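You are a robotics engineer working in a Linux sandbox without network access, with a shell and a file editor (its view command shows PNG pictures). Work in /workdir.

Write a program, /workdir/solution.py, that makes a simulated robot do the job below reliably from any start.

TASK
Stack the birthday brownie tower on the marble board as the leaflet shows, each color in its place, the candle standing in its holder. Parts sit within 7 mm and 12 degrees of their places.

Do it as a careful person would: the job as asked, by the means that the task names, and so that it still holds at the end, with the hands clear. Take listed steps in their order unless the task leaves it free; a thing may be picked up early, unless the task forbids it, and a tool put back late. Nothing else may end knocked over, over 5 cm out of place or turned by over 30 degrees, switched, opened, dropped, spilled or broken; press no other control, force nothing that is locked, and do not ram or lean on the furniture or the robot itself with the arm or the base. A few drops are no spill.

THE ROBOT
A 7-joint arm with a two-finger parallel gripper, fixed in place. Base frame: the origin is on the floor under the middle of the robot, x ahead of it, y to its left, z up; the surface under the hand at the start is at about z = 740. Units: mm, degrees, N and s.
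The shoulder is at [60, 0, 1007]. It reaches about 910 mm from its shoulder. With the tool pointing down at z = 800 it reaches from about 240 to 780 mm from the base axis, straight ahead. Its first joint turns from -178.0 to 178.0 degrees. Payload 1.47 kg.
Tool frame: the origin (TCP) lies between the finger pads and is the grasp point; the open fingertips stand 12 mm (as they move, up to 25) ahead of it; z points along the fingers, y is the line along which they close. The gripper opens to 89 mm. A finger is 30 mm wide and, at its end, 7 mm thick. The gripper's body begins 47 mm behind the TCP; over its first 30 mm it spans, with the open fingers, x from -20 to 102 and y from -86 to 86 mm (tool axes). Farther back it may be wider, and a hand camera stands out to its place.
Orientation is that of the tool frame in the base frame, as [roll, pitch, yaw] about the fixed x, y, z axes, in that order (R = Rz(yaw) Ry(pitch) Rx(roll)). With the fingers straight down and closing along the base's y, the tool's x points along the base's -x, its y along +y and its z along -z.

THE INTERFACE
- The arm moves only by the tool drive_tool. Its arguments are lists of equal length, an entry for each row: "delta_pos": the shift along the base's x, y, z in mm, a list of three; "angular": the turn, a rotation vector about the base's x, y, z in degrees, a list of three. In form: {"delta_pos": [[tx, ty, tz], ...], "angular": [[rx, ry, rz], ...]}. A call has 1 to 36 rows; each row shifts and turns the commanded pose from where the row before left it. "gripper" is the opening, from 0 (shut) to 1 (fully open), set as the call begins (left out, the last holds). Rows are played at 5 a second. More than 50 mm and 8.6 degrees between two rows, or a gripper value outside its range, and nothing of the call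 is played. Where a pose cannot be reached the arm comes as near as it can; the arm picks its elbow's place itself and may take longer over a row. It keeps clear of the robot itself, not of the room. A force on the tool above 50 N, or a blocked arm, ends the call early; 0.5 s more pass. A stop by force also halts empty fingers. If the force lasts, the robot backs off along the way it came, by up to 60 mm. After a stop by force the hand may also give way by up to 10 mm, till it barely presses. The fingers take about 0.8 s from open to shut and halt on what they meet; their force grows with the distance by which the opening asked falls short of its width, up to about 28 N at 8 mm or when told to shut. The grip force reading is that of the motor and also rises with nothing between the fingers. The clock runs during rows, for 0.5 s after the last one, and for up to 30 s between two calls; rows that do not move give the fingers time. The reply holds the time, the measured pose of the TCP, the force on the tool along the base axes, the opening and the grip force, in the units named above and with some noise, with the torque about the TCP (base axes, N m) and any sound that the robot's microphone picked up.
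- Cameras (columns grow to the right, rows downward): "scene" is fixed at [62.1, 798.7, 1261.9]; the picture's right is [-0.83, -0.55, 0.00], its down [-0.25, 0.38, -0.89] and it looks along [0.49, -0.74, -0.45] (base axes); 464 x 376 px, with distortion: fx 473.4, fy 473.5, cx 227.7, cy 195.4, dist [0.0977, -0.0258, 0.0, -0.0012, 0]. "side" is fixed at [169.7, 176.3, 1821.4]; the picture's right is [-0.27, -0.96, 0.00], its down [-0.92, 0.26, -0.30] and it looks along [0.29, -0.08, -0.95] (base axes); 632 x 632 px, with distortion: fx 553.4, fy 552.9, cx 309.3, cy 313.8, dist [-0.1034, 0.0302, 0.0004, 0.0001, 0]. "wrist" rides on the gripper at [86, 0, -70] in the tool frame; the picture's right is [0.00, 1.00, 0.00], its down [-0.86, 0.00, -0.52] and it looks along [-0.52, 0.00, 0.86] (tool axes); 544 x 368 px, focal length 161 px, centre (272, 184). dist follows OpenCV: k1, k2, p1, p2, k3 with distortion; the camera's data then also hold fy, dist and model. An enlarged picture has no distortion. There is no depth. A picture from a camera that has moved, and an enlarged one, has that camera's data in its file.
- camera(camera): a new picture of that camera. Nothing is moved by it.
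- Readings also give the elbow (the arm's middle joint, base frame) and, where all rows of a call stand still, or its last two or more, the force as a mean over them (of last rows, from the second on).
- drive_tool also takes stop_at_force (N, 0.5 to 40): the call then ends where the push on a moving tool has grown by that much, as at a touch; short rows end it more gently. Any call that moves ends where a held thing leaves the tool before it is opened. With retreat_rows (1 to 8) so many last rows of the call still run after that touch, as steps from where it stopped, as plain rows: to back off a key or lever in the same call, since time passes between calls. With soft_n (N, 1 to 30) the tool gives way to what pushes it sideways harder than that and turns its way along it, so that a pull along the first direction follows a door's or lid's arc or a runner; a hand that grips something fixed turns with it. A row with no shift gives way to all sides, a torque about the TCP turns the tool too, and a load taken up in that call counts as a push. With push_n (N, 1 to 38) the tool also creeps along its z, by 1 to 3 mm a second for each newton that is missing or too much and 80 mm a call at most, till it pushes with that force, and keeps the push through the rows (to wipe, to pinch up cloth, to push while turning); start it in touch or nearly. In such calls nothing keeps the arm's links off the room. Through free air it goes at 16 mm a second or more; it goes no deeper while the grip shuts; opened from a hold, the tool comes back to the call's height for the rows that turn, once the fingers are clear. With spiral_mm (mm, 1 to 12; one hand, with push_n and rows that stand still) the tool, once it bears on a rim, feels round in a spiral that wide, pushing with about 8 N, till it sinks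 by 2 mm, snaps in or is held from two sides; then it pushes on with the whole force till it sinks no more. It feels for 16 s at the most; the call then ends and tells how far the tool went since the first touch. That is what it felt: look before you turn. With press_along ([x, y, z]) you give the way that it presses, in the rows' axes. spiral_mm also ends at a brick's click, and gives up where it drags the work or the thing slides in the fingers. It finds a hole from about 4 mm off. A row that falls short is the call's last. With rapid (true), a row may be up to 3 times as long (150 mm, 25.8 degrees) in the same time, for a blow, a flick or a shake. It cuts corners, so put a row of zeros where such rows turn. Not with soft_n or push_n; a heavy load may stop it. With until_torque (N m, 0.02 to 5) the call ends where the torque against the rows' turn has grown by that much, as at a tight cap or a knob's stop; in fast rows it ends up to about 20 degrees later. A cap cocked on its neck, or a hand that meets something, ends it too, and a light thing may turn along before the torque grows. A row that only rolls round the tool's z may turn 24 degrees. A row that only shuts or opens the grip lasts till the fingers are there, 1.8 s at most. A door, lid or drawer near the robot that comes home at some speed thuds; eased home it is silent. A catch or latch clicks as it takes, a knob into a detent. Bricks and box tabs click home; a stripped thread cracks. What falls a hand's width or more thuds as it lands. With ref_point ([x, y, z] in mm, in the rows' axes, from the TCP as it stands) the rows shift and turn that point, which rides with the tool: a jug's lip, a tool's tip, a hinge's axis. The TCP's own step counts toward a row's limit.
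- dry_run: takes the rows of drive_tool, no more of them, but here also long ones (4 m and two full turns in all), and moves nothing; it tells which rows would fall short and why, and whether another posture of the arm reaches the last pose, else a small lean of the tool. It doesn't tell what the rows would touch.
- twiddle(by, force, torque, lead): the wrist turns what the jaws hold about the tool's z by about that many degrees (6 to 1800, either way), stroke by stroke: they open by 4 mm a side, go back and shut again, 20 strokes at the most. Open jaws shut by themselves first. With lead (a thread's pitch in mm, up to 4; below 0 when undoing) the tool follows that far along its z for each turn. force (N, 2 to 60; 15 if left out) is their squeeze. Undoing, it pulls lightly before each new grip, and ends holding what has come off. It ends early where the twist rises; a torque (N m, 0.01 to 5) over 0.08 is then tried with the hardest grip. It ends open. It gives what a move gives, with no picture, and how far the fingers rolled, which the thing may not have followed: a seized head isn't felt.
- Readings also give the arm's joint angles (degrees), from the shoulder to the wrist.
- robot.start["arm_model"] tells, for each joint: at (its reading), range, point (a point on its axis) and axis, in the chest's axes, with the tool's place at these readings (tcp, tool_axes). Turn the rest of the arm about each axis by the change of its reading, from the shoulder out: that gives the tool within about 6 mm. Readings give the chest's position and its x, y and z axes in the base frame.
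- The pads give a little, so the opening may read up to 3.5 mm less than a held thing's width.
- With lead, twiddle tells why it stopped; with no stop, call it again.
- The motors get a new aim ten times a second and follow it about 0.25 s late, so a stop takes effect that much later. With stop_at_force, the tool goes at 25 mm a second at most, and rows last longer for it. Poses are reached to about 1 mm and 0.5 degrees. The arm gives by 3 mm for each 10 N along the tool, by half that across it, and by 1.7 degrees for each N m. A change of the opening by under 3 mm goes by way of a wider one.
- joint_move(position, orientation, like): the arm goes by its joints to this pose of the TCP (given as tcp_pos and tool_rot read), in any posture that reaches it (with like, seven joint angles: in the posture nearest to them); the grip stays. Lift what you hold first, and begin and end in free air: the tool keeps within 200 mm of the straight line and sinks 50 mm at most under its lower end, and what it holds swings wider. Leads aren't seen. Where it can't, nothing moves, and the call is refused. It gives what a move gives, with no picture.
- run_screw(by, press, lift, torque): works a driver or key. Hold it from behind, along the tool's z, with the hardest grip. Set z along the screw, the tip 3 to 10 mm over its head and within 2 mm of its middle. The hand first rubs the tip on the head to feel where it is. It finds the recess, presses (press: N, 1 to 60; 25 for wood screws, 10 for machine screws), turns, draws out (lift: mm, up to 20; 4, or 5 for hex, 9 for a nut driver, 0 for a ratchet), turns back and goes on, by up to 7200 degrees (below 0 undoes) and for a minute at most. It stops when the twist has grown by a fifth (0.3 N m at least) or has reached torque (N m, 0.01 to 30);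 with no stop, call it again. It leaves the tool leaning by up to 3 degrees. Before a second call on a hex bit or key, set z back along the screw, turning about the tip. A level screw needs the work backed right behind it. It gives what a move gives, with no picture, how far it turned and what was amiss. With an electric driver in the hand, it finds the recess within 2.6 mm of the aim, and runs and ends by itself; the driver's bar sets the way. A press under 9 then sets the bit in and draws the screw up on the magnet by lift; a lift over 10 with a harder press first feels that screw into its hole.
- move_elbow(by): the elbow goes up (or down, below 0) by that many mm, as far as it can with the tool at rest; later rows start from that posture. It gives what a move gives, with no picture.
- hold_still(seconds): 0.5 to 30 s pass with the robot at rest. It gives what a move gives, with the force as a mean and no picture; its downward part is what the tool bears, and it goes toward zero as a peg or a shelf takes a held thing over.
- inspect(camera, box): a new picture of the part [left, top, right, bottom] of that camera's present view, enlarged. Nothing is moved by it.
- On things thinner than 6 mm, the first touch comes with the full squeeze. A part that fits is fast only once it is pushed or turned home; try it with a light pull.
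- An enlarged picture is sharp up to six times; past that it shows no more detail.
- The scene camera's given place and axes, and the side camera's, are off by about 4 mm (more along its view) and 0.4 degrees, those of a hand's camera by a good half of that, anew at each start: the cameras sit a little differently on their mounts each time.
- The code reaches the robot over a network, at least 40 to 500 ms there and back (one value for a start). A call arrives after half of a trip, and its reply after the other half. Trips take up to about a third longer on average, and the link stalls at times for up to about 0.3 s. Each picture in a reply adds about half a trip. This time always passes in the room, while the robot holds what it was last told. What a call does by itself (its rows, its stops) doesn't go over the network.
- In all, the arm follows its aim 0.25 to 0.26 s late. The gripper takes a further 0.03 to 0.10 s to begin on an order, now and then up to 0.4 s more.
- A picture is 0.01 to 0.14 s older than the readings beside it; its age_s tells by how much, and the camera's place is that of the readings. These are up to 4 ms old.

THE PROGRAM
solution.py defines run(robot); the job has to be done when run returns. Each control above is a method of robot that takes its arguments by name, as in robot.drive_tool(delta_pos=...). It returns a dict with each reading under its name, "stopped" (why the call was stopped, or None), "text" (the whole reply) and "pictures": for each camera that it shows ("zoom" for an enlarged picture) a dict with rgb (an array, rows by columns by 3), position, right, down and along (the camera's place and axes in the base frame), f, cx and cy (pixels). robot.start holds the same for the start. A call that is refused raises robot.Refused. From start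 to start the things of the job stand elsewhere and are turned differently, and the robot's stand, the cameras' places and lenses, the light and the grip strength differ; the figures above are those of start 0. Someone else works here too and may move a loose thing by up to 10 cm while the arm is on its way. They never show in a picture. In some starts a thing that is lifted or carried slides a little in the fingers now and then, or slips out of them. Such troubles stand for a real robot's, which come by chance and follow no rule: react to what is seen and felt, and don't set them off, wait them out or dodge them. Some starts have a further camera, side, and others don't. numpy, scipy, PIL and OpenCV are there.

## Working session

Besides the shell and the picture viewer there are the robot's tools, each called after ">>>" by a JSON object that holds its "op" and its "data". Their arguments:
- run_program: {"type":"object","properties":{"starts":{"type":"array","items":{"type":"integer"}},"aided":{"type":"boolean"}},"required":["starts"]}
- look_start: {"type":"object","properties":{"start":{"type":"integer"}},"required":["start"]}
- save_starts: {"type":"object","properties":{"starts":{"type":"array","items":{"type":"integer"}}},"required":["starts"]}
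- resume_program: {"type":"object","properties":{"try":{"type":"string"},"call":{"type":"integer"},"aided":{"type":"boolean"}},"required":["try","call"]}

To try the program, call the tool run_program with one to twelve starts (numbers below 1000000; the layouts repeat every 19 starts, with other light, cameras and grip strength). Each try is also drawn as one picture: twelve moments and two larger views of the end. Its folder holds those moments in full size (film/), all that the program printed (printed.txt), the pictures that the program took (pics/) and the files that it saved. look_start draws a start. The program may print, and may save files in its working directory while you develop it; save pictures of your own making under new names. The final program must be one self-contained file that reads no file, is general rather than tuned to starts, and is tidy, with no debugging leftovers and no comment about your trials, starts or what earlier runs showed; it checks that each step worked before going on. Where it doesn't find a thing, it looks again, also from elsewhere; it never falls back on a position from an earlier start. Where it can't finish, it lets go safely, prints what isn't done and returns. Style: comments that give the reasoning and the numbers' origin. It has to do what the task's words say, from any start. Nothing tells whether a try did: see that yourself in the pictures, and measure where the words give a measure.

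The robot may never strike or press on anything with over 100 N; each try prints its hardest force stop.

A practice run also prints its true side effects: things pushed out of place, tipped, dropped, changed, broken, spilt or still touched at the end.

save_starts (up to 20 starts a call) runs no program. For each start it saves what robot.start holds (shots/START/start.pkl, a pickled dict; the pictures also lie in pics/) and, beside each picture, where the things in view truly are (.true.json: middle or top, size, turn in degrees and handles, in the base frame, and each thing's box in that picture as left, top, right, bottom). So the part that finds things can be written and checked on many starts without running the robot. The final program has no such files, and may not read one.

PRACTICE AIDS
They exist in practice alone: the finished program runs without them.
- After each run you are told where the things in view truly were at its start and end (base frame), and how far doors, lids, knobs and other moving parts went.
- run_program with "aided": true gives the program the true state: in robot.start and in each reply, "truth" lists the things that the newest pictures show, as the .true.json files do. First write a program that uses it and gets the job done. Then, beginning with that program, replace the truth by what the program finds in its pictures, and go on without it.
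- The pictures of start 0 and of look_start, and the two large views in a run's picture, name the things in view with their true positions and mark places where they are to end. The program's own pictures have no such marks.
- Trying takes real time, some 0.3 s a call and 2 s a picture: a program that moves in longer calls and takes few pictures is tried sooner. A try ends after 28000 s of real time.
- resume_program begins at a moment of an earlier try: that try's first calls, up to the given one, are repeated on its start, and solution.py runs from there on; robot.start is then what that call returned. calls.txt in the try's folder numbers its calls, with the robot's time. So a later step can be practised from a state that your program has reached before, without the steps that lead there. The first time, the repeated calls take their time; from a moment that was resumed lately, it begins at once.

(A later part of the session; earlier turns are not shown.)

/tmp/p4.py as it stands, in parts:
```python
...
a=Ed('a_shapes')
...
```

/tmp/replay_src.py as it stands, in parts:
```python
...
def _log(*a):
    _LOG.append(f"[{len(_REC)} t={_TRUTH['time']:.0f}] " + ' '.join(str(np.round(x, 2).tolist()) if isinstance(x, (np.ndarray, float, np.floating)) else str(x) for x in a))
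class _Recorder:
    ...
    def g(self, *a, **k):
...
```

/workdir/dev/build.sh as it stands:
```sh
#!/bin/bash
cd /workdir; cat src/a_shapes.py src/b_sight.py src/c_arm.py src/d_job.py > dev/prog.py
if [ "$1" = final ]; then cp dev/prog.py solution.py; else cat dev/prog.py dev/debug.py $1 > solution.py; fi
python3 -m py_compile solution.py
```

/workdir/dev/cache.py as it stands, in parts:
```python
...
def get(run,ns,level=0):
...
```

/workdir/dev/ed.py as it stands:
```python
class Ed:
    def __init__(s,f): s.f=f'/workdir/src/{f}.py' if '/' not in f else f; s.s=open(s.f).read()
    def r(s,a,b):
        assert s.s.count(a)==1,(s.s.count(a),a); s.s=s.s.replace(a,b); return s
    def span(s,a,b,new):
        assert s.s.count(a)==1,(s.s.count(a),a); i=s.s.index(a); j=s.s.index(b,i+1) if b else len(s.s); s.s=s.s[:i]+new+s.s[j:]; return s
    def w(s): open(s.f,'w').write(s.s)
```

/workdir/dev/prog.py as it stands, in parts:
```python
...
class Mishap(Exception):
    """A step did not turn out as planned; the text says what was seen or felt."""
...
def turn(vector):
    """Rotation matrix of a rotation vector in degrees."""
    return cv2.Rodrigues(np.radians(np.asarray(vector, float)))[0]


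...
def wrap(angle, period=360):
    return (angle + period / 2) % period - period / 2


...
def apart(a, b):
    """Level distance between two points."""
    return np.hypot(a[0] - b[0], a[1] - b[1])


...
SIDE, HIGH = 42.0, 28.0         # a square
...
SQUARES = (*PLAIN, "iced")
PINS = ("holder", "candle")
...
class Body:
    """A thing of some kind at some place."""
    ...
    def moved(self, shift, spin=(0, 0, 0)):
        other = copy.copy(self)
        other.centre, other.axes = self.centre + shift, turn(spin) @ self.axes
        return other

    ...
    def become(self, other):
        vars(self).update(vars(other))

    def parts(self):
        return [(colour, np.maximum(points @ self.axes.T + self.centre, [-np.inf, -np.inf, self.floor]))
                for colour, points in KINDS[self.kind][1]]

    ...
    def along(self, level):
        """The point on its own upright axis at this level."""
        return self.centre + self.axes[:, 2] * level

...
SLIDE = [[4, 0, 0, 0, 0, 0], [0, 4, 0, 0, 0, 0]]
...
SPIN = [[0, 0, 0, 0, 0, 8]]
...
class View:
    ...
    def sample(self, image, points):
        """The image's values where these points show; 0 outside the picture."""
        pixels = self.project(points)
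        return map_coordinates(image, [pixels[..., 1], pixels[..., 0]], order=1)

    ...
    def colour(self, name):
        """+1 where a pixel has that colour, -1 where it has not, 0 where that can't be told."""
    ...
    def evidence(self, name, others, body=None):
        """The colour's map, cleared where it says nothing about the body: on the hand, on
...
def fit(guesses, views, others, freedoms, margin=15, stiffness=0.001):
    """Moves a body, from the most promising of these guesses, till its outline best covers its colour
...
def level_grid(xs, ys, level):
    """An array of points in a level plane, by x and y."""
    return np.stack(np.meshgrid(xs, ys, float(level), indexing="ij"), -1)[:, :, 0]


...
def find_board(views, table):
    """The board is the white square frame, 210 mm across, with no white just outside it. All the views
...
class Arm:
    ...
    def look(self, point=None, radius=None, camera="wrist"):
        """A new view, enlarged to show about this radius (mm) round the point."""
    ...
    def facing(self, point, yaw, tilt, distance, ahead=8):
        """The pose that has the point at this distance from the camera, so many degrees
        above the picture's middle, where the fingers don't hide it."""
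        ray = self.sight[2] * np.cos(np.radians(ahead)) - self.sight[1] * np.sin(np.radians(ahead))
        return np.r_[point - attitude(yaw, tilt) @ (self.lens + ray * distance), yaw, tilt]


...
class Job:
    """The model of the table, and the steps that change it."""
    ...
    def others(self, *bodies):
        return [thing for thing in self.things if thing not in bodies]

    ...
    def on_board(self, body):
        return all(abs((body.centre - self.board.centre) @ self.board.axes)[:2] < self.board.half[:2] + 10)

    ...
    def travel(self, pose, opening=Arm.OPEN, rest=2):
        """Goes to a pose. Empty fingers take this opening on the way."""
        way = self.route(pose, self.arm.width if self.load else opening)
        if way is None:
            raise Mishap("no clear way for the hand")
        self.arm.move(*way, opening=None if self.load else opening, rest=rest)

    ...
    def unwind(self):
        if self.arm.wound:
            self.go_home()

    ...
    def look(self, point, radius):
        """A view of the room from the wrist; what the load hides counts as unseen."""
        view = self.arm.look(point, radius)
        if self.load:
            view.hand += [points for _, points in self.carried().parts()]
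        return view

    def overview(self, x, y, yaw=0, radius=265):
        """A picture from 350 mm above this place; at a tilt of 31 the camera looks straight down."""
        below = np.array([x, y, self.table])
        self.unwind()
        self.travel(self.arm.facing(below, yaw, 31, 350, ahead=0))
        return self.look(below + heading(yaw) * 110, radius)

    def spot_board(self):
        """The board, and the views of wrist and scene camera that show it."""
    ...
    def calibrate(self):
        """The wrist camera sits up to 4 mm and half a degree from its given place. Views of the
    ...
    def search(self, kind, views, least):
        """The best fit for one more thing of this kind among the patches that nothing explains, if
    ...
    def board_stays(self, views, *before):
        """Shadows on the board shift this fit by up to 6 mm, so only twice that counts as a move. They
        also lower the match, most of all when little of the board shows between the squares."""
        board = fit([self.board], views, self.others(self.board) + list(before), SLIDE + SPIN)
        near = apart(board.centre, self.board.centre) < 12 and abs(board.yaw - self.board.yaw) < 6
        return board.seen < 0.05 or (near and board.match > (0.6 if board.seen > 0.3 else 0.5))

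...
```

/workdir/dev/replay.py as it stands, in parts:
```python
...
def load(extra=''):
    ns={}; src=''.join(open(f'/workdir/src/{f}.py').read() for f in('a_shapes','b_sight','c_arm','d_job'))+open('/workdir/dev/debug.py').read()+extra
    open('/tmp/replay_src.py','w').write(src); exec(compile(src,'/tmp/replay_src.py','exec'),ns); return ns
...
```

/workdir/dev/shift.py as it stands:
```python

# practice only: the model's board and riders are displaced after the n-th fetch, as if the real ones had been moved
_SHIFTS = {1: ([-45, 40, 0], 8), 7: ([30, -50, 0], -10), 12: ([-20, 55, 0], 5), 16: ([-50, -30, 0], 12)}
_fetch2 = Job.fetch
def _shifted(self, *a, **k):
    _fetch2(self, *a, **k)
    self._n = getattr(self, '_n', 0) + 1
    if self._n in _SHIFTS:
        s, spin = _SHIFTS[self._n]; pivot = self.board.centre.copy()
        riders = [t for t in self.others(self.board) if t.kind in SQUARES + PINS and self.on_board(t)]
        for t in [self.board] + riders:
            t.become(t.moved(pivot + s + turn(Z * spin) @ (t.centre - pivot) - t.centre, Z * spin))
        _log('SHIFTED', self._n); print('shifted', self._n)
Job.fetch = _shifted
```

```bash
cd /workdir && python3 dev/cache.py 044_start120 044_start205 >/dev/null; cat > /tmp/v8.py <<'E'
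import sys; sys.path.insert(0,'/workdir/dev')
import numpy as np,cv2
from replay import load
from cache import get
ns=load(); globals().update(ns)
def scores(views,true):
    cell=4.; grid=level_grid(np.arange(250,1000,cell),np.arange(-450,450,cell),758)
    white=sum(v.sample(v.colour('white'),grid) for v in views)/len(views)
    offsets=(np.moveaxis(np.indices((81,81)),0,2)-40)*cell; S=[]
    for yaw in range(-45,45,5):
        ring=abs(offsets@turn(Z*yaw)[:2,:2]).max(axis=2); frame,outside=(ring>82)&(ring<102),(ring>108)&(ring<118)
        S.append(cv2.filter2D(white,-1,frame/frame.sum()-outside/outside.sum(),borderType=cv2.BORDER_CONSTANT))
    S=np.max(S,0)/2; near=np.hypot(*(grid[...,:2]-true[:2]).transpose(2,0,1))<25
    return round(float(S[near].max()),2),round(float(S[~near].max()),2)
for run in ('044_start120','044_start205','040_start209','041_start209','040_start313','026_start166','026_start167','032_start202','025_start156'):
    V,F=get(run,ns); true=[f for f in F if f['who']=='board_stays'][0]['b'].centre
    print(run,[(f['call'],round(f['b'].match,2),scores([V[f['call']-1],V[f['call']]],true)) for f in F if f['who']=='find_board' and f['call']-1 in V][:6])
    out=[]
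    for f in [f for f in F if f['who']=='find_leaflet'][1:][-3:]:
        b=find_board([f['v'][2]],740.); out.append((f['call'],sum(t.kind in SQUARES and apart(t.centre,true)<100 for g in F if g['call']==f['call'] and g['who']=='board_stays' for t in g['o']),round(b.match,2),(b.centre-true)[:2].round(1).tolist(),scores([f['v'][2]],true)))
    print('    ',out)
E
python3 /tmp/v8.py
```

```text
044_start120 [(4, np.float32(0.99), (0.82, 0.57)), (53, np.float32(0.99), (0.68, 0.48)), (186, np.float32(0.59), (0.52, 0.35)), (272, np.float32(0.42), (0.42, 0.35)), (275, np.float32(0.34), (0.49, 0.42)), (278, np.float32(0.36), (0.44, 0.32))]
     [(53, 0, np.float32(0.98), [-2.0, -0.6], (0.72, 0.46)), (186, 0, np.float32(0.58), [-1.5, -0.2], (0.69, 0.43))]
044_start205 [(4, np.float32(1.0), (0.87, 0.48)), (57, np.float32(0.99), (0.78, 0.45)), (190, np.float32(0.58), (0.62, 0.45))]
     [(382, np.int64(7), np.float32(0.51), [-0.4, -0.4], (0.76, 0.47)), (405, np.int64(7), np.float32(0.5), [-0.2, -0.6], (0.76, 0.48)), (427, np.int64(7), np.float32(0.5), [-0.4, -0.4], (0.76, 0.47))]
040_start209 [(4, np.float32(0.95), (0.77, 0.48))]
     [(564, np.int64(13), np.float32(0.3), [0.5, 0.6], (0.78, 0.47)), (593, np.int64(13), np.float32(0.3), [0.9, 0.3], (0.78, 0.46)), (622, np.int64(13), np.float32(0.3), [0.8, -0.2], (0.77, 0.48))]
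041_start209 [(4, np.float32(0.87), (0.77, 0.48)), (21, np.float32(0.78), (0.79, 0.53)), (38, np.float32(0.76), (0.77, 0.53)), (55, np.float32(0.75), (0.77, 0.53))]
     [(439, np.int64(11), np.float32(0.3), [-0.6, -1.1], (0.59, 0.46)), (462, np.int64(11), np.float32(0.31), [-0.5, -0.4], (0.59, 0.45)), (485, np.int64(11), np.float32(0.3), [-0.9, -0.8], (0.58, 0.45))]
040_start313 [(4, np.float32(0.97), (0.85, 0.43))]
     []
026_start166 []
     [(66, np.int64(1), np.float32(0.94), [0.3, 0.4], (0.99, 0.48))]
026_start167 []
     [(54, np.int64(0), np.float32(0.98), [0.6, -1.7], (0.99, 0.48)), (80, np.int64(0), np.float32(0.98), [0.2, -1.1], (0.99, 0.48)), (264, np.int64(9), np.float32(0.45), [0.6, -1.5], (0.85, 0.4))]
032_start202 []
     []
025_start156 []
     [(161, np.int64(4), np.float32(0.69), [-2.2, 2.0], (0.95, 0.45)), (174, np.int64(4), np.float32(0.69), [-3.5, 1.6], (0.93, 0.44)), (231, np.int64(4), np.float32(0.69), [-2.8, 1.1], (0.93, 0.44))]
```

```bash
cd /workdir && cat > /tmp/e.py <<'E'
import sys; sys.path.insert(0,'/workdir/dev')
from ed import Ed
Ed('b_sight').r('''    """The board is the white square frame, 210 mm across, with no white just outside it. All the views
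    vote on where it is, since glare can turn the table white in one; the first gives its exact place."""
''','''    """About where the board is: a white square frame, 210 mm across, with no white just outside it."""
''').r('''view.sample(view.colour("white"), grid)''','''view.sample(view.evidence("white", []), grid)''').r('''    return fit([Body("board", grid.reshape(-1, 3)[index] - Z * 9, turn(Z * yaw))], views[:1], [], SLIDE + SPIN)
''','''    return Body("board", grid.reshape(-1, 3)[index] - Z * 9, turn(Z * yaw))
''').w()
Ed('d_job').span('''    def spot_board(self):''','''    def calibrate(self):''','''    def spot_board(self):
        """The empty board, and a view of it from the scene camera. That view has a vote on
        where it is, since glare can turn the table white in the wrist camera's."""
        for x, y in ((560, 0), (520, 200), (520, -200)):
            above, side = self.overview(x, y, radius=400), self.arm.look(np.array([x, y, self.table]), 400, "scene")
            board = fit([find_board([above, side], self.table)], [above], [], SLIDE + SPIN)
            if board.match > 0.5:
                return board, side
        raise Mishap("the board is not to be seen")

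    def follow_board(self, views):
        """After a move of the board: it was turned by the least that fits, and what stood on it went along."""
        riders = [thing for thing in self.things if thing.kind in SQUARES + PINS and self.on_board(thing)]
        board = fit([find_board(views, self.table)], views, self.others(self.board, *riders), SLIDE + SPIN)
        pivot, spin = self.board.centre, Z * wrap(board.yaw - self.board.yaw, 90)
        for thing in [self.board] + riders:
            thing.become(thing.moved(board.centre + turn(spin) @ (thing.centre - pivot) - thing.centre, spin))
        if not self.board_stays(views):
            raise Mishap("the board is not to be seen")

''').r('''        self.board, (_, side) = self.spot_board()''','''        self.board, side = self.spot_board()''').r('''            self.follow_board()''','''            self.follow_board(views)''').r('''        """Looks straight down on the tower, since setting one thing down may nudge another."""
        self.unwind()
        self.travel(self.arm.facing(self.board.along(9 + HIGH), 0, 22, 250))
        view = self.look(self.board.along(9 + HIGH), 110)
''','''        """Looks straight down on the tower, since setting one thing down may nudge another. 25 degrees
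        above the picture's middle, even a square in the hand hides none of it."""
        self.unwind()
        self.travel(self.arm.facing(self.board.along(9 + HIGH), 0, 5, 250, ahead=25))
        view = self.look(self.board.along(9 + HIGH), 125)
''').w()
E
python3 /tmp/e.py; dev/build.sh; cat > /tmp/v8.py <<'E'
import sys; sys.path.insert(0,'/workdir/dev')
import numpy as np,cv2
from replay import load
from cache import get
ns=load(); globals().update(ns); fit=ns['_fit']
def scores(views,true):
    cell=4.; grid=level_grid(np.arange(250,1000,cell),np.arange(-450,450,cell),758)
    white=sum(v.sample(v.evidence('white',[]),grid) for v in views)/len(views)
    offsets=(np.moveaxis(np.indices((81,81)),0,2)-40)*cell; S=[]
    for yaw in range(-45,45,5):
        ring=abs(offsets@turn(Z*yaw)[:2,:2]).max(axis=2); frame,outside=(ring>82)&(ring<102),(ring>108)&(ring<118)
        S.append(cv2.filter2D(white,-1,frame/frame.sum()-outside/outside.sum(),borderType=cv2.BORDER_CONSTANT))
    S=np.max(S,0)/2; near=np.hypot(*(grid[...,:2]-true[:2]).transpose(2,0,1))<25
    return round(float(S[near].max()),2),round(float(S[~near].max()),2)
for run in ('044_start120','044_start205','040_start209','041_start209','040_start313','026_start166','026_start167','032_start202','025_start156'):
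    V,F=get(run,ns); true=[f for f in F if f['who']=='board_stays'][0]['g'][0]
    print(run,[(f['call'],scores([V[f['call']-1],V[f['call']]],true.centre)) for f in F if f['who']=='find_board' and f['call']-1 in V][:1])
    S=[f for f in F if f['who']=='board_stays' and len(f['v'])==5]
    for f in S[1:3]+S[3:][-1:]:
        riders=[t for t in f['o'] if t.kind in SQUARES+PINS and apart(t.centre,f['g'][0].centre)<100]
        r=find_board(f['v'],true.bottom); b=fit([r],f['v'],[t for t in f['o'] if t not in riders],SLIDE+SPIN)
        print('    ',f['call'],len(riders),round(b.match,2),(r.centre-true.centre)[:2].round(1),(b.centre-true.centre)[:2].round(1),round(wrap(b.yaw-true.yaw,90),1),scores(f['v'],true.centre),'| with riders',(f['b'].centre-true.centre)[:2].round(1))
E
python3 /tmp/v8.py
```

```text
044_start120 [(4, (0.82, 0.56))]
     50 0 0.96 [-0.  -1.7] [-0.2  0.1] 0.3 (0.62, 0.3) | with riders [-18.5   8.4]
     183 6 0.53 [-0.  -1.7] [-0.6 -0.2] 0.5 (0.52, 0.24) | with riders [  9.  -34.1]
     476 10 0.36 [-0.  -1.7] [-0.6 -0.8] 0.6 (0.46, 0.24) | with riders [-20.9  50.1]
044_start205 [(4, (0.87, 0.48))]
     187 6 0.55 [4.3 1.8] [-0.6  1.2] 0.0 (0.57, 0.24) | with riders [  5.1 -12.7]
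     227 7 0.46 [ 4.3 -2.2] [-0.1  0.5] -0.1 (0.55, 0.27) | with riders [-0.4  0.7]
     427 7 0.46 [ 4.3 -2.2] [-0.6  0.8] 0.1 (0.55, 0.25) | with riders [-1.   0.5]
040_start209 [(4, (0.77, 0.48))]
041_start209 [(4, (0.77, 0.48))]
040_start313 [(4, (0.85, 0.43))]
026_start166 []
     66 1 0.93 [-0.1 -0.3] [ 0.2 -0.9] -0.2 (0.67, 0.35) | with riders [ 0.1 -0.9]
026_start167 []
     80 0 0.98 [ 0.1 -1.8] [-0.6  1.1] 0.1 (0.68, 0.35) | with riders [-0.7  1.3]
     264 9 0.36 [ 4.1 -1.8] [-0.4  0.9] -0.1 (0.51, 0.24) | with riders [-0.6  0.7]
032_start202 []
025_start156 []
```

```bash
cd /workdir && dev/build.sh dev/shift.py
```

```text
(no output)
```

>>> {"op": "run_program", "data": {"starts": [120,205], "aided": true}}

```text
start 120: the program ran to its end; ended at 612 s after 439 calls; force stops 0; side effects: none; picture: runs/045_start120/film.png
truly, at the start (base frame, mm): marble board middle [582.0, 0.0, 749.0], turned -100.0 degrees; fudge brownie middle [553.0, 292.0, 758.0], turned -69.0 degrees; blondie middle [592.0, -335.0, 758.0], turned -76.0 degrees; blondie middle [497.0, 426.0, 758.0], turned -66.0 degrees; blondie middle [501.0, -283.0, 758.0], turned -78.0 degrees; blondie middle [652.0, 254.0, 758.0], turned -71.0 degrees; fudge brownie middle [557.0, -193.0, 758.0], turned -73.0 degrees; fudge brownie middle [595.0, 389.0, 758.0], turned -65.0 degrees; fudge brownie middle [518.0, -353.0, 758.0], turned -76.0 degrees; fudge brownie middle [525.0, 359.0, 758.0], turned -64.0 degrees; red velvet square middle [536.0, -424.0, 758.0], turned -76.0 degrees; fudge brownie middle [624.0, 321.0, 758.0], turned -62.0 degrees; fudge brownie middle [575.0, -264.0, 758.0], turned -79.0 degrees; red velvet square middle [483.0, -212.0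, 758.0], turned -75.0 degrees; iced square middle [582.0, 225.0, 758.0], turned -67.0 degrees; candle holder middle [707.0, -209.0, 762.0], turned -80.0 degrees
truly, at the end (base frame, mm): marble board middle [582.0, 0.0, 749.0], turned -100.0 degrees; fudge brownie middle [648.0, 48.0, 772.0], turned -99.0 degrees; blondie middle [591.0, 53.0, 772.0], turned -10.0 degrees; blondie middle [572.0, -58.0, 772.0], turned -10.0 degrees; blondie middle [523.0, 7.0, 772.0], turned -100.0 degrees; blondie middle [636.0, -12.0, 772.0], turned -100.0 degrees; fudge brownie middle [628.0, -71.0, 772.0], turned -100.0 degrees; fudge brownie middle [614.0, 22.0, 800.0], turned -100.0 degrees; fudge brownie middle [548.0, -26.0, 800.0], turned -100.0 degrees; fudge brownie middle [512.0, -48.0, 772.0], turned -10.0 degrees; red velvet square middle [559.0, 34.0, 800.0], turned -100.0 degrees; fudge brownie middle [582.0, -1.0, 772.0], turned -10.0 degrees; fudge brownie middle [535.0, 68.0, 772.0], turned -100.0 degrees; red velvet square middle [605.0, -34.0, 800.0], turned -10.0 degrees; iced square middle [580.0, -1.0, 828.0], turned -100.0 degrees; candle holder middle [581.0, -1.0, 842.0], turned -45.0 degrees
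shifted 1
Looking again (Mishap): the board is no longer where it was
shifted 7
Looking again (Mishap): the board is no longer where it was
shifted 12
Looking again (Mishap): the board is no longer where it was
shifted 16
Looking again (Mishap): the iced is no longer where it was
The tower stands, with holder and candle.
off: 1.0 3.0 4.1 3.3 1.9 1.8 5.0 2.1 4.3 1.5 1.0 3.0 1.0 2.2 1.4
calls 438 t 612 cpu 24

start 205: the program ran to its end; ended at 973 s after 596 calls; force stops 0; side effects: none; picture: runs/045_start205/film.png
truly, at the start (base frame, mm): marble board middle [618.0, 20.0, 749.0], turned -89.0 degrees; fudge brownie middle [633.0, 266.0, 758.0], turned -81.0 degrees; blondie middle [557.0, -338.0, 758.0], turned -83.0 degrees; blondie middle [607.0, 409.0, 758.0], turned -78.0 degrees; blondie middle [473.0, -274.0, 758.0], turned -86.0 degrees; blondie middle [721.0, 208.0, 758.0], turned -83.0 degrees; fudge brownie middle [541.0, -193.0, 758.0], turned -81.0 degrees; fudge brownie middle [694.0, 351.0, 758.0], turned -78.0 degrees; fudge brownie middle [481.0, -346.0, 758.0], turned -83.0 degrees; fudge brownie middle [620.0, 338.0, 758.0], turned -76.0 degrees; red velvet square middle [490.0, -419.0, 758.0], turned -83.0 degrees; fudge brownie middle [708.0, 280.0, 758.0], turned -75.0 degrees; fudge brownie middle [549.0, -265.0, 758.0], turned -87.0 degrees; red velvet square middle [465.0, -201.0, 758.0], turned -83.0 degrees; iced square middle [646.0, 194.0, 758.0], turned -80.0 degrees; candle holder middle [703.0, -218.0, 762.0], turned -92.0 degrees
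truly, at the end (base frame, mm): marble board middle [618.0, 20.0, 749.0], turned -89.0 degrees; fudge brownie middle [616.0, 21.0, 772.0], turned -89.0 degrees; blondie middle [618.0, -38.0, 772.0], turned 0.0 degrees; blondie middle [616.0, 77.0, 772.0], turned 0.0 degrees; blondie middle [560.0, 20.0, 772.0], turned -180.0 degrees; blondie middle [672.0, 22.0, 772.0], turned -89.0 degrees; fudge brownie middle [676.0, -38.0, 772.0], turned -89.0 degrees; fudge brownie middle [590.0, -7.0, 800.0], turned -89.0 degrees; fudge brownie middle [647.0, 51.0, 800.0], turned -89.0 degrees; fudge brownie middle [560.0, 80.0, 772.0], turned -89.0 degrees; red velvet square middle [585.0, 49.0, 800.0], turned 91.0 degrees; fudge brownie middle [675.0, 82.0, 772.0], turned -89.0 degrees; fudge brownie middle [558.0, -36.0, 772.0], turned -179.0 degrees; red velvet square middle [646.0, -5.0, 800.0], turned 1.0 degrees; iced square middle [618.0, 21.0, 828.0], turned -89.0 degrees; candle holder middle [618.0, 21.0, 842.0], turned -29.0 degrees
shifted 1
Looking again (Mishap): the board is no longer where it was
shifted 7
Looking again (Mishap): the board is no longer where it was
Looking again (Mishap): a blondie square of the tower is out of place
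shifted 12
Looking again (Mishap): the board is no longer where it was
shifted 16
Looking again (Mishap): the board is no longer where it was
The tower stands, with holder and candle.
off: 2.2 3.2 1.4 1.0 1.4 4.1 2.0 4.0 4.5 2.2 3.2 2.0 4.1 1.0 1.0
calls 595 t 973 cpu 49
```

```bash
cd /workdir
cat > dev/shift2.py <<'E'

# practice only: the model's stand and pins are displaced after a pin was examined in its stand, as if the real ones had been moved
_examine2 = Job.examine
def _shifted(self, body):
    _examine2(self, body)
    done = self.__dict__.setdefault('_done', set())
    if body.kind in PINS and not self.on_board(body) and body.kind not in done:
        done.add(body.kind)
        s = np.array({'holder': [-60, 0, 0], 'candle': [-30, -45, 0]}[body.kind])
        for t in self.things:
            if t.kind in PINS + ('stand',) and not self.on_board(t): t.become(t.moved(s))
        _log('SHIFTED', body.kind); print('shifted', body.kind)
Job.examine = _shifted
E
dev/build.sh dev/shift2.py; grep -n "fill\|park\|!!\|SHIFT\|examine " runs/045_start205/trace.txt | grep -v "fit " | cut -d']' -f2 | tr '\n' ';' | cut -c1-1500
```

```text
 fill 0; SHIFTED 1; !! fill the board is no longer where it was; fill 0; fill 1; fill 2; fill 3; fill 4; fill 5; fill 6; SHIFTED 7; park; fill 6; !! fill the board is no longer where it was; !! check_tower a blondie square of the tower is out of place; examine blondie; fill 2; park; fill 2; fill 6; fill 7; fill 8; SHIFTED 12; !! fill the board is no longer where it was; fill 8; fill 9; fill 10; fill 11; fill 12; SHIFTED 16; park; fill 12; examine red; fill 12; park; examine red; fill 12; park; examine red; fill 12; !! fill the board is no longer where it was; fill 12; fill 13; examine iced; examine holder; examine holder; examine candle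; examine candle;
```

>>> {"op": "run_program", "data": {"starts": [203], "aided": true}}

```text
start 203: the program ran to its end; ended at 626 s after 407 calls; force stops 0; side effects: none; picture: runs/046_start203/film.png
truly, at the start (base frame, mm): marble board middle [629.0, 12.0, 749.0], turned -86.0 degrees; fudge brownie middle [574.0, 280.0, 758.0], turned -81.0 degrees; blondie middle [522.0, -342.0, 758.0], turned -91.0 degrees; blondie middle [547.0, 423.0, 758.0], turned -78.0 degrees; blondie middle [447.0, -267.0, 758.0], turned -93.0 degrees; blondie middle [662.0, 222.0, 758.0], turned -83.0 degrees; fudge brownie middle [525.0, -196.0, 758.0], turned -88.0 degrees; fudge brownie middle [635.0, 365.0, 758.0], turned -78.0 degrees; fudge brownie middle [446.0, -340.0, 758.0], turned -91.0 degrees; fudge brownie middle [561.0, 352.0, 758.0], turned -76.0 degrees; red velvet square middle [444.0, -413.0, 758.0], turned -91.0 degrees; fudge brownie middle [649.0, 294.0, 758.0], turned -75.0 degrees; fudge brownie middle [523.0, -269.0, 758.0], turned -94.0 degrees; red velvet square middle [449.0, -194.0, 758.0], turned -91.0 degrees; iced square middle [587.0, 208.0, 758.0], turned -80.0 degrees; candle holder middle [715.0, -157.0, 762.0], turned -56.0 degrees
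truly, at the end (base frame, mm): marble board middle [629.0, 12.0, 749.0], turned -86.0 degrees; fudge brownie middle [682.0, 74.0, 772.0], turned -85.0 degrees; blondie middle [624.0, 70.0, 772.0], turned -175.0 degrees; blondie middle [635.0, -46.0, 772.0], turned 4.0 degrees; blondie middle [572.0, 7.0, 772.0], turned -86.0 degrees; blondie middle [685.0, 16.0, 772.0], turned -86.0 degrees; fudge brownie middle [691.0, -43.0, 772.0], turned -85.0 degrees; fudge brownie middle [657.0, 44.0, 800.0], turned -85.0 degrees; fudge brownie middle [605.0, -18.0, 800.0], turned 4.0 degrees; fudge brownie middle [574.0, -48.0, 772.0], turned 4.0 degrees; red velvet square middle [599.0, 42.0, 800.0], turned -85.0 degrees; fudge brownie middle [630.0, 12.0, 772.0], turned -85.0 degrees; fudge brownie middle [569.0, 68.0, 772.0], turned -85.0 degrees; red velvet square middle [660.0, -14.0, 800.0], turned -175.0 degrees; iced square middle [628.0, 12.0, 828.0], turned -85.0 degrees; candle holder middle [629.0, 12.0, 842.0], turned 2.0 degrees
shifted holder
Looking again (Mishap): the holder is no longer where it was
shifted candle
Looking again (Mishap): the candle is no longer where it was
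The tower stands, with holder and candle.
off: 1.0 0.9 1.0 1.5 2.3 1.2 2.4 3.2 2.3 2.2 0.7 2.5 3.6 1.0 0.0
calls 406 t 625 cpu 19
```

```bash
cd /workdir && awk '/SHIFTED 16/{p=1} p' runs/045_start205/trace.txt | grep -v "    j \|fit search\|line_up" | cut -c1-200 | head -64
```

```text
[360 t=594] SHIFTED 16
[360 t=594] park
[363 t=599]    fit measure_load red [497.4, 207.5, 786.4] yaw -179.1 lean 0.7 m 0.93 s 0.85 d [-1.2, -0.0, -1.3] err [-1.6, 0.5, -1.6] -0.1 tilt 0
[365 t=603]   -> [499.3, 209.7, 806.3] [500.29, 212.43, 806.6, 0.86, 0.2] w 42.0 load [0.92, 0.0, 23.94] 0.2
[365 t=603] lower 28.0
[366 t=606]   -> [499.3, 209.6, 777.3] [500.29, 212.43, 777.3, 0.86, 0.2] w 42.0 load [0.92, 0.0, 23.94] 0.2
[366 t=606] let_go 47.0
[369 t=610]    fit refit red [500.3, 209.3, 753.8] yaw 1.0 lean 0.0 m 0.94 s 0.95 d [0.0, -0.4, 0.0] err [-0.7, 0.3, -0.2] 0.0 tilt 0
[369 t=610] fill 12
[369 t=610] fetch
[372 t=612]    fit refit red [499.8, 209.6, 752.9] yaw 1.3 lean 0.0 m 0.96 s 0.94 d [-0.5, 0.3, -0.8] err [-1.2, 0.6, -1.1] 0.3 tilt 0
[376 t=619]   -> [498.5, 206.9, 777.7] [499.8, 209.56, 776.94, 1.32, 0.0] w 41.9 load [1.33, 0.0, 24.76] 0.1
[379 t=623]    fit measure_load red [528.5, 9.5, 839.2] yaw 102.7 lean 1.1 m 0.91 s 0.86 d [-0.2, 0.8, -1.1] err [-0.5, 1.5, -1.8] -0.3 tilt 0
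[379 t=623]    fit board_stays board [567.3, -9.7, 749.2] yaw 12.6 lean 0.0 m 0.53 s 0.22 d [0.0, -1.1, 0.0] err [-50.7, -29.7, 0.2] 11.6 tilt 0
[381 t=627]   -> [530.5, 14.2, 857.6] [531.67, 17.1, 857.44, -77.36, 0.1] w 41.9 load [1.33, 0.0, 24.76] 0.1
[381 t=627] lower 33.0
[382 t=630]   -> [530.2, 14.2, 823.8] [531.67, 17.1, 823.8, -77.36, 0.1] w 41.9 load [1.33, 0.0, 24.76] 0.1
[382 t=630] let_go 47.0
[385 t=633]    fit refit red [475.2, -4.9, 800.2] yaw -67.6 lean 0.0 m 0.90 s 0.05 d [-55.3, -17.7, 0.0] err [14.2, -19.9, 46.2] 5.4 tilt 180
[385 t=633] examine red
[394 t=644]    fit examine red [463.6, 15.1, 760.0] yaw 10.0 lean 42.1 m 0.88 s 0.51 d [-66.9, 2.2, -40.1] err [2.6, 0.1, 6.0] -7.0 tilt 180
[394 t=644]    fit examine red [461.1, 15.2, 753.9] yaw 17.9 lean 1.9 m 0.99 s 0.92 d [-2.6, 0.2, -6.2] err [0.1, 0.2, -0.1] 0.9 tilt 180
[394 t=644] fill 12
[394 t=644] fetch
[397 t=649]    fit refit red [461.0, 15.1, 753.9] yaw 16.7 lean 178.1 m 0.98 s 0.98 d [-0.0, -0.2, 0.0] err [0.0, 0.1, -0.1] -0.3 tilt 180
[401 t=655]   -> [442.1, 8.0, 782.4] [442.83, 9.6, 782.17, 16.71, 30.0] w 41.7 load [3.28, 0.0, 34.77] -148.8
[401 t=655] park
[404 t=659]    fit measure_load red [496.5, 208.7, 796.9] yaw 0.7 lean 120.7 m 0.98 s 0.91 d [-3.4, -0.1, -1.9] err [-3.5, -0.3, -2.1] -0.3 tilt 120
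[406 t=663]   -> [513.8, 210.2, 824.2] [514.98, 211.4, 823.88, 0.86, -30.0] w 41.7 load [3.28, 0.0, 34.77] -148.8
[406 t=663] lower 28.0
[407 t=666]   -> [514.3, 209.7, 797.2] [514.98, 211.4, 797.2, 0.86, -30.0] w 41.7 load [3.28, 0.0, 34.77] -148.8
[407 t=666] let_go 47.0
[409 t=669] examine red
[418 t=681]    fit examine red [521.4, 209.9, 761.5] yaw 28.3 lean 87.4 m 0.93 s 0.87 d [21.5, 0.4, -3.9] err [-0.6, -0.1, 0.5] 27.3 tilt 90
[418 t=681]    fit examine red [521.3, 209.8, 761.2] yaw -155.1 lean 92.6 m 0.92 s 0.84 d [-0.1, -0.1, -0.3] err [-0.7, -0.2, 0.2] 23.9 tilt 90
[418 t=681] fill 12
[418 t=681] fetch
[421 t=686]    fit refit red [521.2, 209.3, 761.2] yaw -156.4 lean 87.4 m 0.95 s 0.96 d [-0.1, -0.6, 0.0] err [-0.8, -0.7, 0.2] 22.6 tilt 90
[425 t=693]   -> [516.3, 207.2, 782.1] [517.21, 209.2, 781.98, 0.97, 30.0] w 42.1 load [-6.19, 0.0, 20.57] -57.34
[425 t=693] park
[428 t=698]    fit measure_load red [500.5, 206.7, 796.6] yaw -89.4 lean 20.1 m 0.98 s 0.75 d [0.0, -1.5, 0.2] err [0.5, -1.3, 1.6] -0.4 tilt 30
[431 t=703]   -> [500.0, 225.0, 803.8] [500.06, 227.36, 803.33, 90.86, -30.0] w 42.1 load [-6.19, 0.0, 20.57] -57.34
[431 t=703] lower 28.0
[432 t=706]   -> [500.1, 226.1, 778.7] [500.06, 227.36, 778.7, 90.86, -30.0] w 42.1 load [-6.19, 0.0, 20.57] -57.34
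[432 t=706] let_go 47.0
[434 t=709] examine red
[443 t=723]    fit examine red [500.0, 210.2, 753.7] yaw 0.5 lean 3.0 m 0.97 s 0.92 d [-0.4, -0.3, -10.2] err [-0.0, 0.2, -0.3] -0.5 tilt 0
[443 t=723]    fit examine red [500.1, 210.2, 753.9] yaw 0.4 lean 0.0 m 0.98 s 0.99 d [0.1, 0.0, 0.2] err [0.1, 0.2, -0.1] -0.6 tilt 0
[443 t=723] fill 12
[443 t=723] fetch
[446 t=726]    fit refit red [500.6, 209.1, 752.3] yaw 0.5 lean 0.0 m 0.98 s 0.96 d [0.5, -1.1, -1.5] err [0.6, -0.9, -1.7] -0.5 tilt 0
[450 t=732]   -> [500.9, 207.7, 776.0] [500.6, 209.06, 776.33, 90.52, 0.0] w 41.9 load [1.32, 0.0, 23.67] 0.1
[453 t=735]    fit measure_load red [531.3, 9.8, 839.3] yaw -77.5 lean 1.4 m 0.98 s 0.91 d [0.1, -0.4, 0.0] err [0.3, -1.2, -1.7] 0.5 tilt 0
[453 t=735]    fit board_stays board [572.0, -6.6, 749.2] yaw 38.4 lean 0.0 m 0.41 s 0.44 d [4.7, 2.1, 0.0] err [-46.0, -26.6, 0.2] 37.4 tilt 0
[453 t=735] !! fill the board is no longer where it was
[453 t=735] withdraw
[455 t=738] go_home
[457 t=745] survey
[467 t=761]    fit board_stays board [559.7, 8.7, 749.2] yaw 8.0 lean 0.0 m 0.44 s 0.48 d [-7.6, 17.4, 0.0] err [-58.3, -11.3, 0.2] 7.0 tilt 0
[467 t=761] follow_board
[467 t=761]    fit follow_board board [617.2, 21.1, 749.2] yaw 0.5 lean 0.0 m 0.32 s 0.96 d [-4.8, -0.9, 0.0] err [-0.8, 1.1, 0.2] -0.5 tilt 0
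[467 t=761]    fit board_stays board [617.0, 20.6, 749.2] yaw 0.6 lean 0.0 m 0.85 s 0.35 d [-0.1, -0.5, 0.0] err [-1.0, 0.6, 0.2] -0.4 tilt 0
[467 t=761]    fit find_leaflet leaflet [948.1, 108.4, 828.8] yaw -2.0 lean 30.0 m 0.87 s 0.12 d [27.4, 8.4, 0.0] 
[467 t=761]    fit refit stand [702.2, -244.9, 751.2] yaw 91.3 lean 0.0 m 0.79 s 0.80 d [0.5, -3.1, 0.0] 
```

```bash
cd /workdir && python3 - <<'E'
import glob,re,numpy as np
R={}
for f in sorted(glob.glob('runs/02[1-9]_*/trace.txt')+glob.glob('runs/03*/trace.txt')+glob.glob('runs/04[0236]_*/trace.txt')):
    L=open(f).read().split('\n'); ctx=''
    for i,l in enumerate(L):
        w=l.split('] ',1)[-1].split()
        if w and w[0] in('survey','check_tower','fill','park'): ctx=w[0]
        m=re.search(r'fit board_stays .* m (\S+) s (\S+) d \[(\S+), (\S+),',l)
        if m: R.setdefault(ctx,[]).append((float(m[1]),float(m[2]),round(float(np.hypot(float(m[3]),float(m[4]))),1),f[5:17]))
for k,v in R.items():
    print(k,len(v)); print('  ',sorted(v)[:7]); print('  ',sorted(v,key=lambda x:-x[2])[:4])
E
```

```text
survey 220
   [(0.71, 0.37, 0.1, '042_start209'), (0.72, 0.4, 0.3, '040_start209'), (0.72, 0.48, 0.4, '040_start209'), (0.73, 0.4, 0.2, '040_start209'), (0.73, 0.4, 0.4, '040_start209'), (0.73, 0.4, 0.5, '040_start209'), (0.73, 0.4, 0.8, '040_start209')]
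   [(0.95, 0.69, 2.1, '027_start117'), (0.95, 0.7, 1.9, '027_start117'), (0.95, 0.7, 1.9, '027_start117'), (0.95, 0.69, 1.9, '027_start117')]
fill 471
   [(0.62, 0.1, 2.8, '042_start209'), (0.63, 0.15, 1.7, '042_start209'), (0.64, 0.12, 1.8, '040_start313'), (0.65, 0.11, 1.5, '030_start115'), (0.66, 0.12, 1.8, '040_start313'), (0.66, 0.12, 2.1, '042_start209'), (0.68, 0.12, 2.4, '030_start115')]
   [(0.82, 0.2, 5.0, '042_start209'), (0.93, 0.49, 4.7, '040_start313'), (0.87, 0.25, 4.5, '040_start209'), (0.8, 0.21, 4.4, '026_start170')]
check_tower 325
   [(0.75, 0.46, 1.4, '040_start209'), (0.77, 0.47, 1.7, '040_start209'), (0.78, 0.47, 1.3, '040_start209'), (0.78, 0.47, 1.3, '040_start209'), (0.8, 0.47, 0.8, '024_start136'), (0.8, 0.47, 1.2, '040_start313'), (0.8, 0.54, 1.4, '025_start165')]
   [(0.82, 0.39, 2.3, '040_start209'), (0.93, 0.63, 1.8, '025_start165'), (0.82, 0.38, 1.8, '040_start209'), (0.92, 0.82, 1.7, '024_start136')]
```

```bash
cd /workdir && python3 dev/cache.py 042_start209 030_start115 043_start8 >/dev/null; cat > /tmp/v9.py <<'E'
import sys; sys.path.insert(0,'/workdir/dev')
import numpy as np,pickle
from multiprocessing import Pool
def one(run):
    from replay import load
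    from cache import get
    ns=load(); V,F=get(run,ns); rng=np.random.default_rng(1); R=[]
    for i,f in enumerate(F):
        if f['who']!='board_stays' or F[i-1]['who']!='measure_load': continue
        b=f['g'][0]; v=f['v'][0]; load_=f['o'][-1]; things=f['o'][:-1]+[b]
        v.hand=v.hand+[p for _,p in load_.parts()]
        on=lambda t: t is b or t.kind in ns['SQUARES'] and np.all(abs((t.centre-b.centre)@b.axes)[:2]<110)
        for d in (0,20,40,57,80,100):
            s=ns['heading'](rng.uniform(0,360))*d
            o=[t.moved(s) if on(t) else t for t in things]
            sq=[n for n,t in zip(o,things) if on(t) and t is not b]
            res=[]
            for q in sq:
                n=ns['_fit']([q],[v],[t for t in o if t is not q],ns['SLIDE']+ns['SPIN'])
                res.append((n.match,n.seen,np.linalg.norm(n.centre-q.centre)))
            g=o[-1]; n=ns['_fit']([g],[v],o[:-1],f['fr'])
            R.append((run,f['call'],d,n.match,n.seen,ns['apart'](n.centre,g.centre)<12 and abs(n.yaw-g.yaw)<6,np.array(res).reshape(-1,3)))
    return R
with Pool(2) as p: A=sum(p.map(one,['026_start166','026_start169','026_start170','042_start209','030_start115','043_start8','040_start313','032_start202'],1),[])
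pickle.dump(A,open('/tmp/v9.pkl','wb'))
E
time python3 /tmp/v9.py; cat > /tmp/v10.py <<'E'
import pickle,numpy as np
A=pickle.load(open('/tmp/v9.pkl','rb'))
N=[a for a in A if a[2]==0]; M=[a for a in A if a[2]>0]
r=np.vstack([a[6] for a in N]); r=r[r[:,1]>=.2]; print(len(N),len(r),'normal lowest',r[np.argsort(r[:,0])[:8]].round(2).tolist(),'max shift',np.sort(r[:,2])[-5:].round(1))
bad=lambda r:((r[:,1]>=.2)&((r[:,0]<.75)|(r[:,2]>12))).sum()
print('normal bad counts',np.bincount([bad(a[6]) for a in N]))
for lim in (.5,.6):
    P=[a for a in M if a[4]<.05 or a[5] and a[3]>(lim if a[4]<=.3 else .6)]
    print(lim,len(M),len(P),[(a[2],round(float(a[3]),2),round(float(a[4]),2),len(a[6]),int(bad(a[6]))) for a in P])
print('squares alone miss (<2 bad), n>=2:',[(a[2],len(a[6]),int(bad(a[6]))) for a in M if len(a[6])>=2 and bad(a[6])<2])
E
python3 /tmp/v10.py
```

```text
113 569 normal lowest [[0.56, 0.27, 4.72], [0.73, 0.26, 4.35], [0.81, 0.24, 4.29], [0.82, 0.67, 4.3], [0.83, 0.89, 0.56], [0.84, 0.29, 8.87], [0.85, 0.26, 3.26], [0.85, 0.23, 2.03]] max shift [5.  5.6 7.6 8.4 8.9]
normal bad counts [111   2]
0.5 565 77 [(20, 0.95, 0.56, 0, 0), (57, 0.86, 0.61, 2, 0), (20, 0.68, 0.35, 4, 3), (57, 0.69, 0.34, 7, 2), (20, 0.55, 0.2, 8, 5), (80, 0.65, 0.22, 9, 0), (20, 0.75, 0.28, 13, 10), (80, 0.55, 0.25, 13, 5), (100, 0.59, 0.21, 13, 6), (20, 0.95, 0.56, 0, 0), (57, 0.83, 0.63, 2, 0), (20, 0.65, 0.32, 4, 3), (57, 0.64, 0.36, 7, 3), (20, 0.6, 0.27, 8, 5), (40, 0.59, 0.28, 8, 5), (57, 0.69, 0.3, 8, 7), (80, 0.62, 0.22, 9, 0), (20, 0.75, 0.3, 13, 10), (80, 0.56, 0.26, 13, 5), (100, 0.56, 0.23, 13, 6), (20, 0.93, 0.56, 0, 0), (20, 0.65, 0.34, 4, 3), (57, 0.7, 0.33, 7, 3), (20, 0.56, 0.2, 8, 5), (57, 0.5, 0.16, 8, 3), (80, 0.62, 0.21, 9, 0), (20, 0.52, 0.22, 12, 12), (20, 0.72, 0.27,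 13, 11), (80, 0.54, 0.26, 13, 5), (100, 0.58, 0.22, 13, 6), (20, 0.91, 0.36, 0, 0), (20, 0.6, 0.3, 4, 3), (40, 0.52, 0.29, 4, 3), (20, 0.53, 0.18, 8, 5), (80, 0.53, 0.19, 9, 0), (20, 0.68, 0.26, 13, 11), (20, 0.94, 0.57, 0, 0), (20, 0.63, 0.34, 3, 3), (40, 0.5, 0.29, 3, 3), (20, 0.64, 0.34, 4, 3), (80, 0.6, 0.21, 9, 0), (57, 0.69, 0.28, 10, 5), (80, 0.55, 0.25, 10, 5), (20, 0.71, 0.27, 13, 11), (80, 0.51, 0.27, 13, 5), (100, 0.56, 0.19, 13, 6), (20, 0.77, 0.26, 13, 11), (40, 0.56, 0.26, 13, 10), (20, 0.96, 0.6, 0, 0), (20, 0.65, 0.36, 3, 3), (40, 0.53, 0.29, 3, 3), (20, 0.6, 0.22, 7, 5), (20, 0.58, 0.2, 8, 5), (80, 0.58, 0.24, 9, 0), (100, 0.56, 0.21, 13, 6), (20, 0.96, 0.49, 0, 0), (57, 0.83, 0.57, 2, 0), (20, 0.61, 0.32, 3, 3), (20, 0.63, 0.31, 4, 3), (40, 0.52, 0.29, 4, 3), (20, 0.54, 0.23, 7, 5), (20, 0.52, 0.18, 8, 5), (80, 0.61, 0.2, 9, 0), (57, 0.69, 0.25, 10, 4), (80, 0.55, 0.23, 10, 4), (20, 0.71, 0.26, 13, 11), (20, 0.96, 0.56, 0, 0), (20, 0.66, 0.36, 3, 3), (40, 0.52, 0.29, 3, 3), (20, 0.66, 0.34, 4, 3), (57, 0.67, 0.36, 7, 4), (80, 0.59, 0.22, 9, 0), (57, 0.7, 0.29, 10, 6), (80, 0.57, 0.24, 10, 4), (57, 0.53, 0.3, 13, 6), (80, 0.51, 0.29, 13, 5), (100, 0.56, 0.21, 13, 7)]
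0.6 565 43 [(20, 0.95, 0.56, 0, 0), (57, 0.86, 0.61, 2, 0), (20, 0.68, 0.35, 4, 3), (57, 0.69, 0.34, 7, 2), (80, 0.65, 0.22, 9, 0), (20, 0.75, 0.28, 13, 10), (20, 0.95, 0.56, 0, 0), (57, 0.83, 0.63, 2, 0), (20, 0.65, 0.32, 4, 3), (57, 0.64, 0.36, 7, 3), (20, 0.6, 0.27, 8, 5), (57, 0.69, 0.3, 8, 7), (80, 0.62, 0.22, 9, 0), (20, 0.75, 0.3, 13, 10), (20, 0.93, 0.56, 0, 0), (20, 0.65, 0.34, 4, 3), (57, 0.7, 0.33, 7, 3), (80, 0.62, 0.21, 9, 0), (20, 0.72, 0.27, 13, 11), (20, 0.91, 0.36, 0, 0), (20, 0.6, 0.3, 4, 3), (20, 0.68, 0.26, 13, 11), (20, 0.94, 0.57, 0, 0), (20, 0.63, 0.34, 3, 3), (20, 0.64, 0.34, 4, 3), (80, 0.6, 0.21, 9, 0), (57, 0.69, 0.28, 10, 5), (20, 0.71, 0.27, 13, 11), (20, 0.77, 0.26, 13, 11), (20, 0.96, 0.6, 0, 0), (20, 0.65, 0.36, 3, 3), (20, 0.96, 0.49, 0, 0), (57, 0.83, 0.57, 2, 0), (20, 0.61, 0.32, 3, 3), (20, 0.63, 0.31, 4, 3), (80, 0.61, 0.2, 9, 0), (57, 0.69, 0.25, 10, 4), (20, 0.71, 0.26, 13, 11), (20, 0.96, 0.56, 0, 0), (20, 0.66, 0.36, 3, 3), (20, 0.66, 0.34, 4, 3), (57, 0.67, 0.36, 7, 4), (57, 0.7, 0.29, 10, 6)]
squares alone miss (<2 bad), n>=2: [(20, 2, 1), (40, 2, 1), (57, 2, 0), (80, 2, 0), (100, 2, 0), (40, 3, 0), (57, 3, 1), (80, 3, 0), (100, 3, 1), (57, 4, 0), (80, 4, 0), (100, 4, 1), (80, 5, 0), (100, 6, 1), (100, 7, 1), (80, 9, 0), (100, 9, 1), (20, 2, 1), (40, 2, 1), (57, 2, 0), (80, 2, 0), (100, 2, 0), (40, 3, 0), (57, 3, 0), (80, 3, 0), (100, 3, 1), (57, 4, 0), (80, 4, 0), (100, 4, 1), (80, 5, 0), (57, 6, 1), (80, 6, 1), (100, 7, 1), (80, 8, 1), (80, 9, 0), (100, 9, 1), (20, 2, 1), (40, 2, 1), (57, 2, 0), (80, 2, 0), (100, 2, 0), (40, 3, 0), (57, 3, 1), (80, 3, 0), (100, 3, 1), (57, 4, 0), (80, 4, 0), (100, 4, 1), (80, 5, 0), (100, 5, 0), (57, 6, 1), (80, 6, 1), (100, 7, 1), (80, 9, 0), (100, 9, 1), (20, 2, 1), (40, 2, 1), (57, 2, 0), (80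, 2, 0), (100, 2, 0), (40, 3, 0), (57, 3, 1), (80, 3, 0), (100, 3, 1), (57, 4, 0), (80, 4, 0), (100, 4, 1), (57, 5, 1), (80, 5, 0), (100, 5, 0), (57, 7, 1), (100, 7, 0), (80, 9, 0), (100, 9, 1), (20, 2, 1), (40, 2, 1), (57, 2, 0), (80, 2, 0), (100, 2, 0), (57, 3, 0), (80, 3, 1), (100, 3, 1), (57, 4, 0), (80, 4, 0), (100, 4, 1), (80, 5, 0), (80, 6, 1), (100, 6, 1), (100, 7, 1), (80, 9, 0), (100, 9, 1), (20, 2, 1), (40, 2, 1), (57, 2, 0), (80, 2, 0), (100, 2, 0), (57, 3, 0), (80, 3, 1), (100, 3, 1), (40, 4, 1), (57, 4, 1), (80, 4, 0), (100, 4, 0), (40, 5, 1), (80, 5, 1), (57, 6, 1), (80, 6, 1), (100, 6, 1), (57, 7, 1), (80, 7, 1), (100, 7, 0), (80, 8, 1), (100, 8, 1), (80, 9, 0), (100, 9, 0), (100, 10, 1), (20, 2, 1), (40, 2, 1), (57, 2, 0), (80, 2, 0), (100, 2, 0), (57, 3, 0), (80, 3, 1), (100, 3, 1), (57, 4, 0), (80, 4, 0), (100, 4, 1), (80, 5, 0), (80, 6, 1), (100, 6, 1), (100, 7, 0), (80, 9, 0), (100, 9, 1), (20, 2, 1), (40, 2, 1), (57, 2, 0), (80, 2, 0), (100, 2, 0), (57, 3, 0), (80, 3, 1), (100, 3, 1), (57, 4, 0), (80, 4, 0), (100, 4, 1), (80, 5, 0), (57, 6, 1), (80, 6, 0), (100, 7, 1), (80, 8, 1), (80, 9, 0), (100, 9, 1)]
real	0m30.370s
user	0m57.831s
sys	0m1.016s
```

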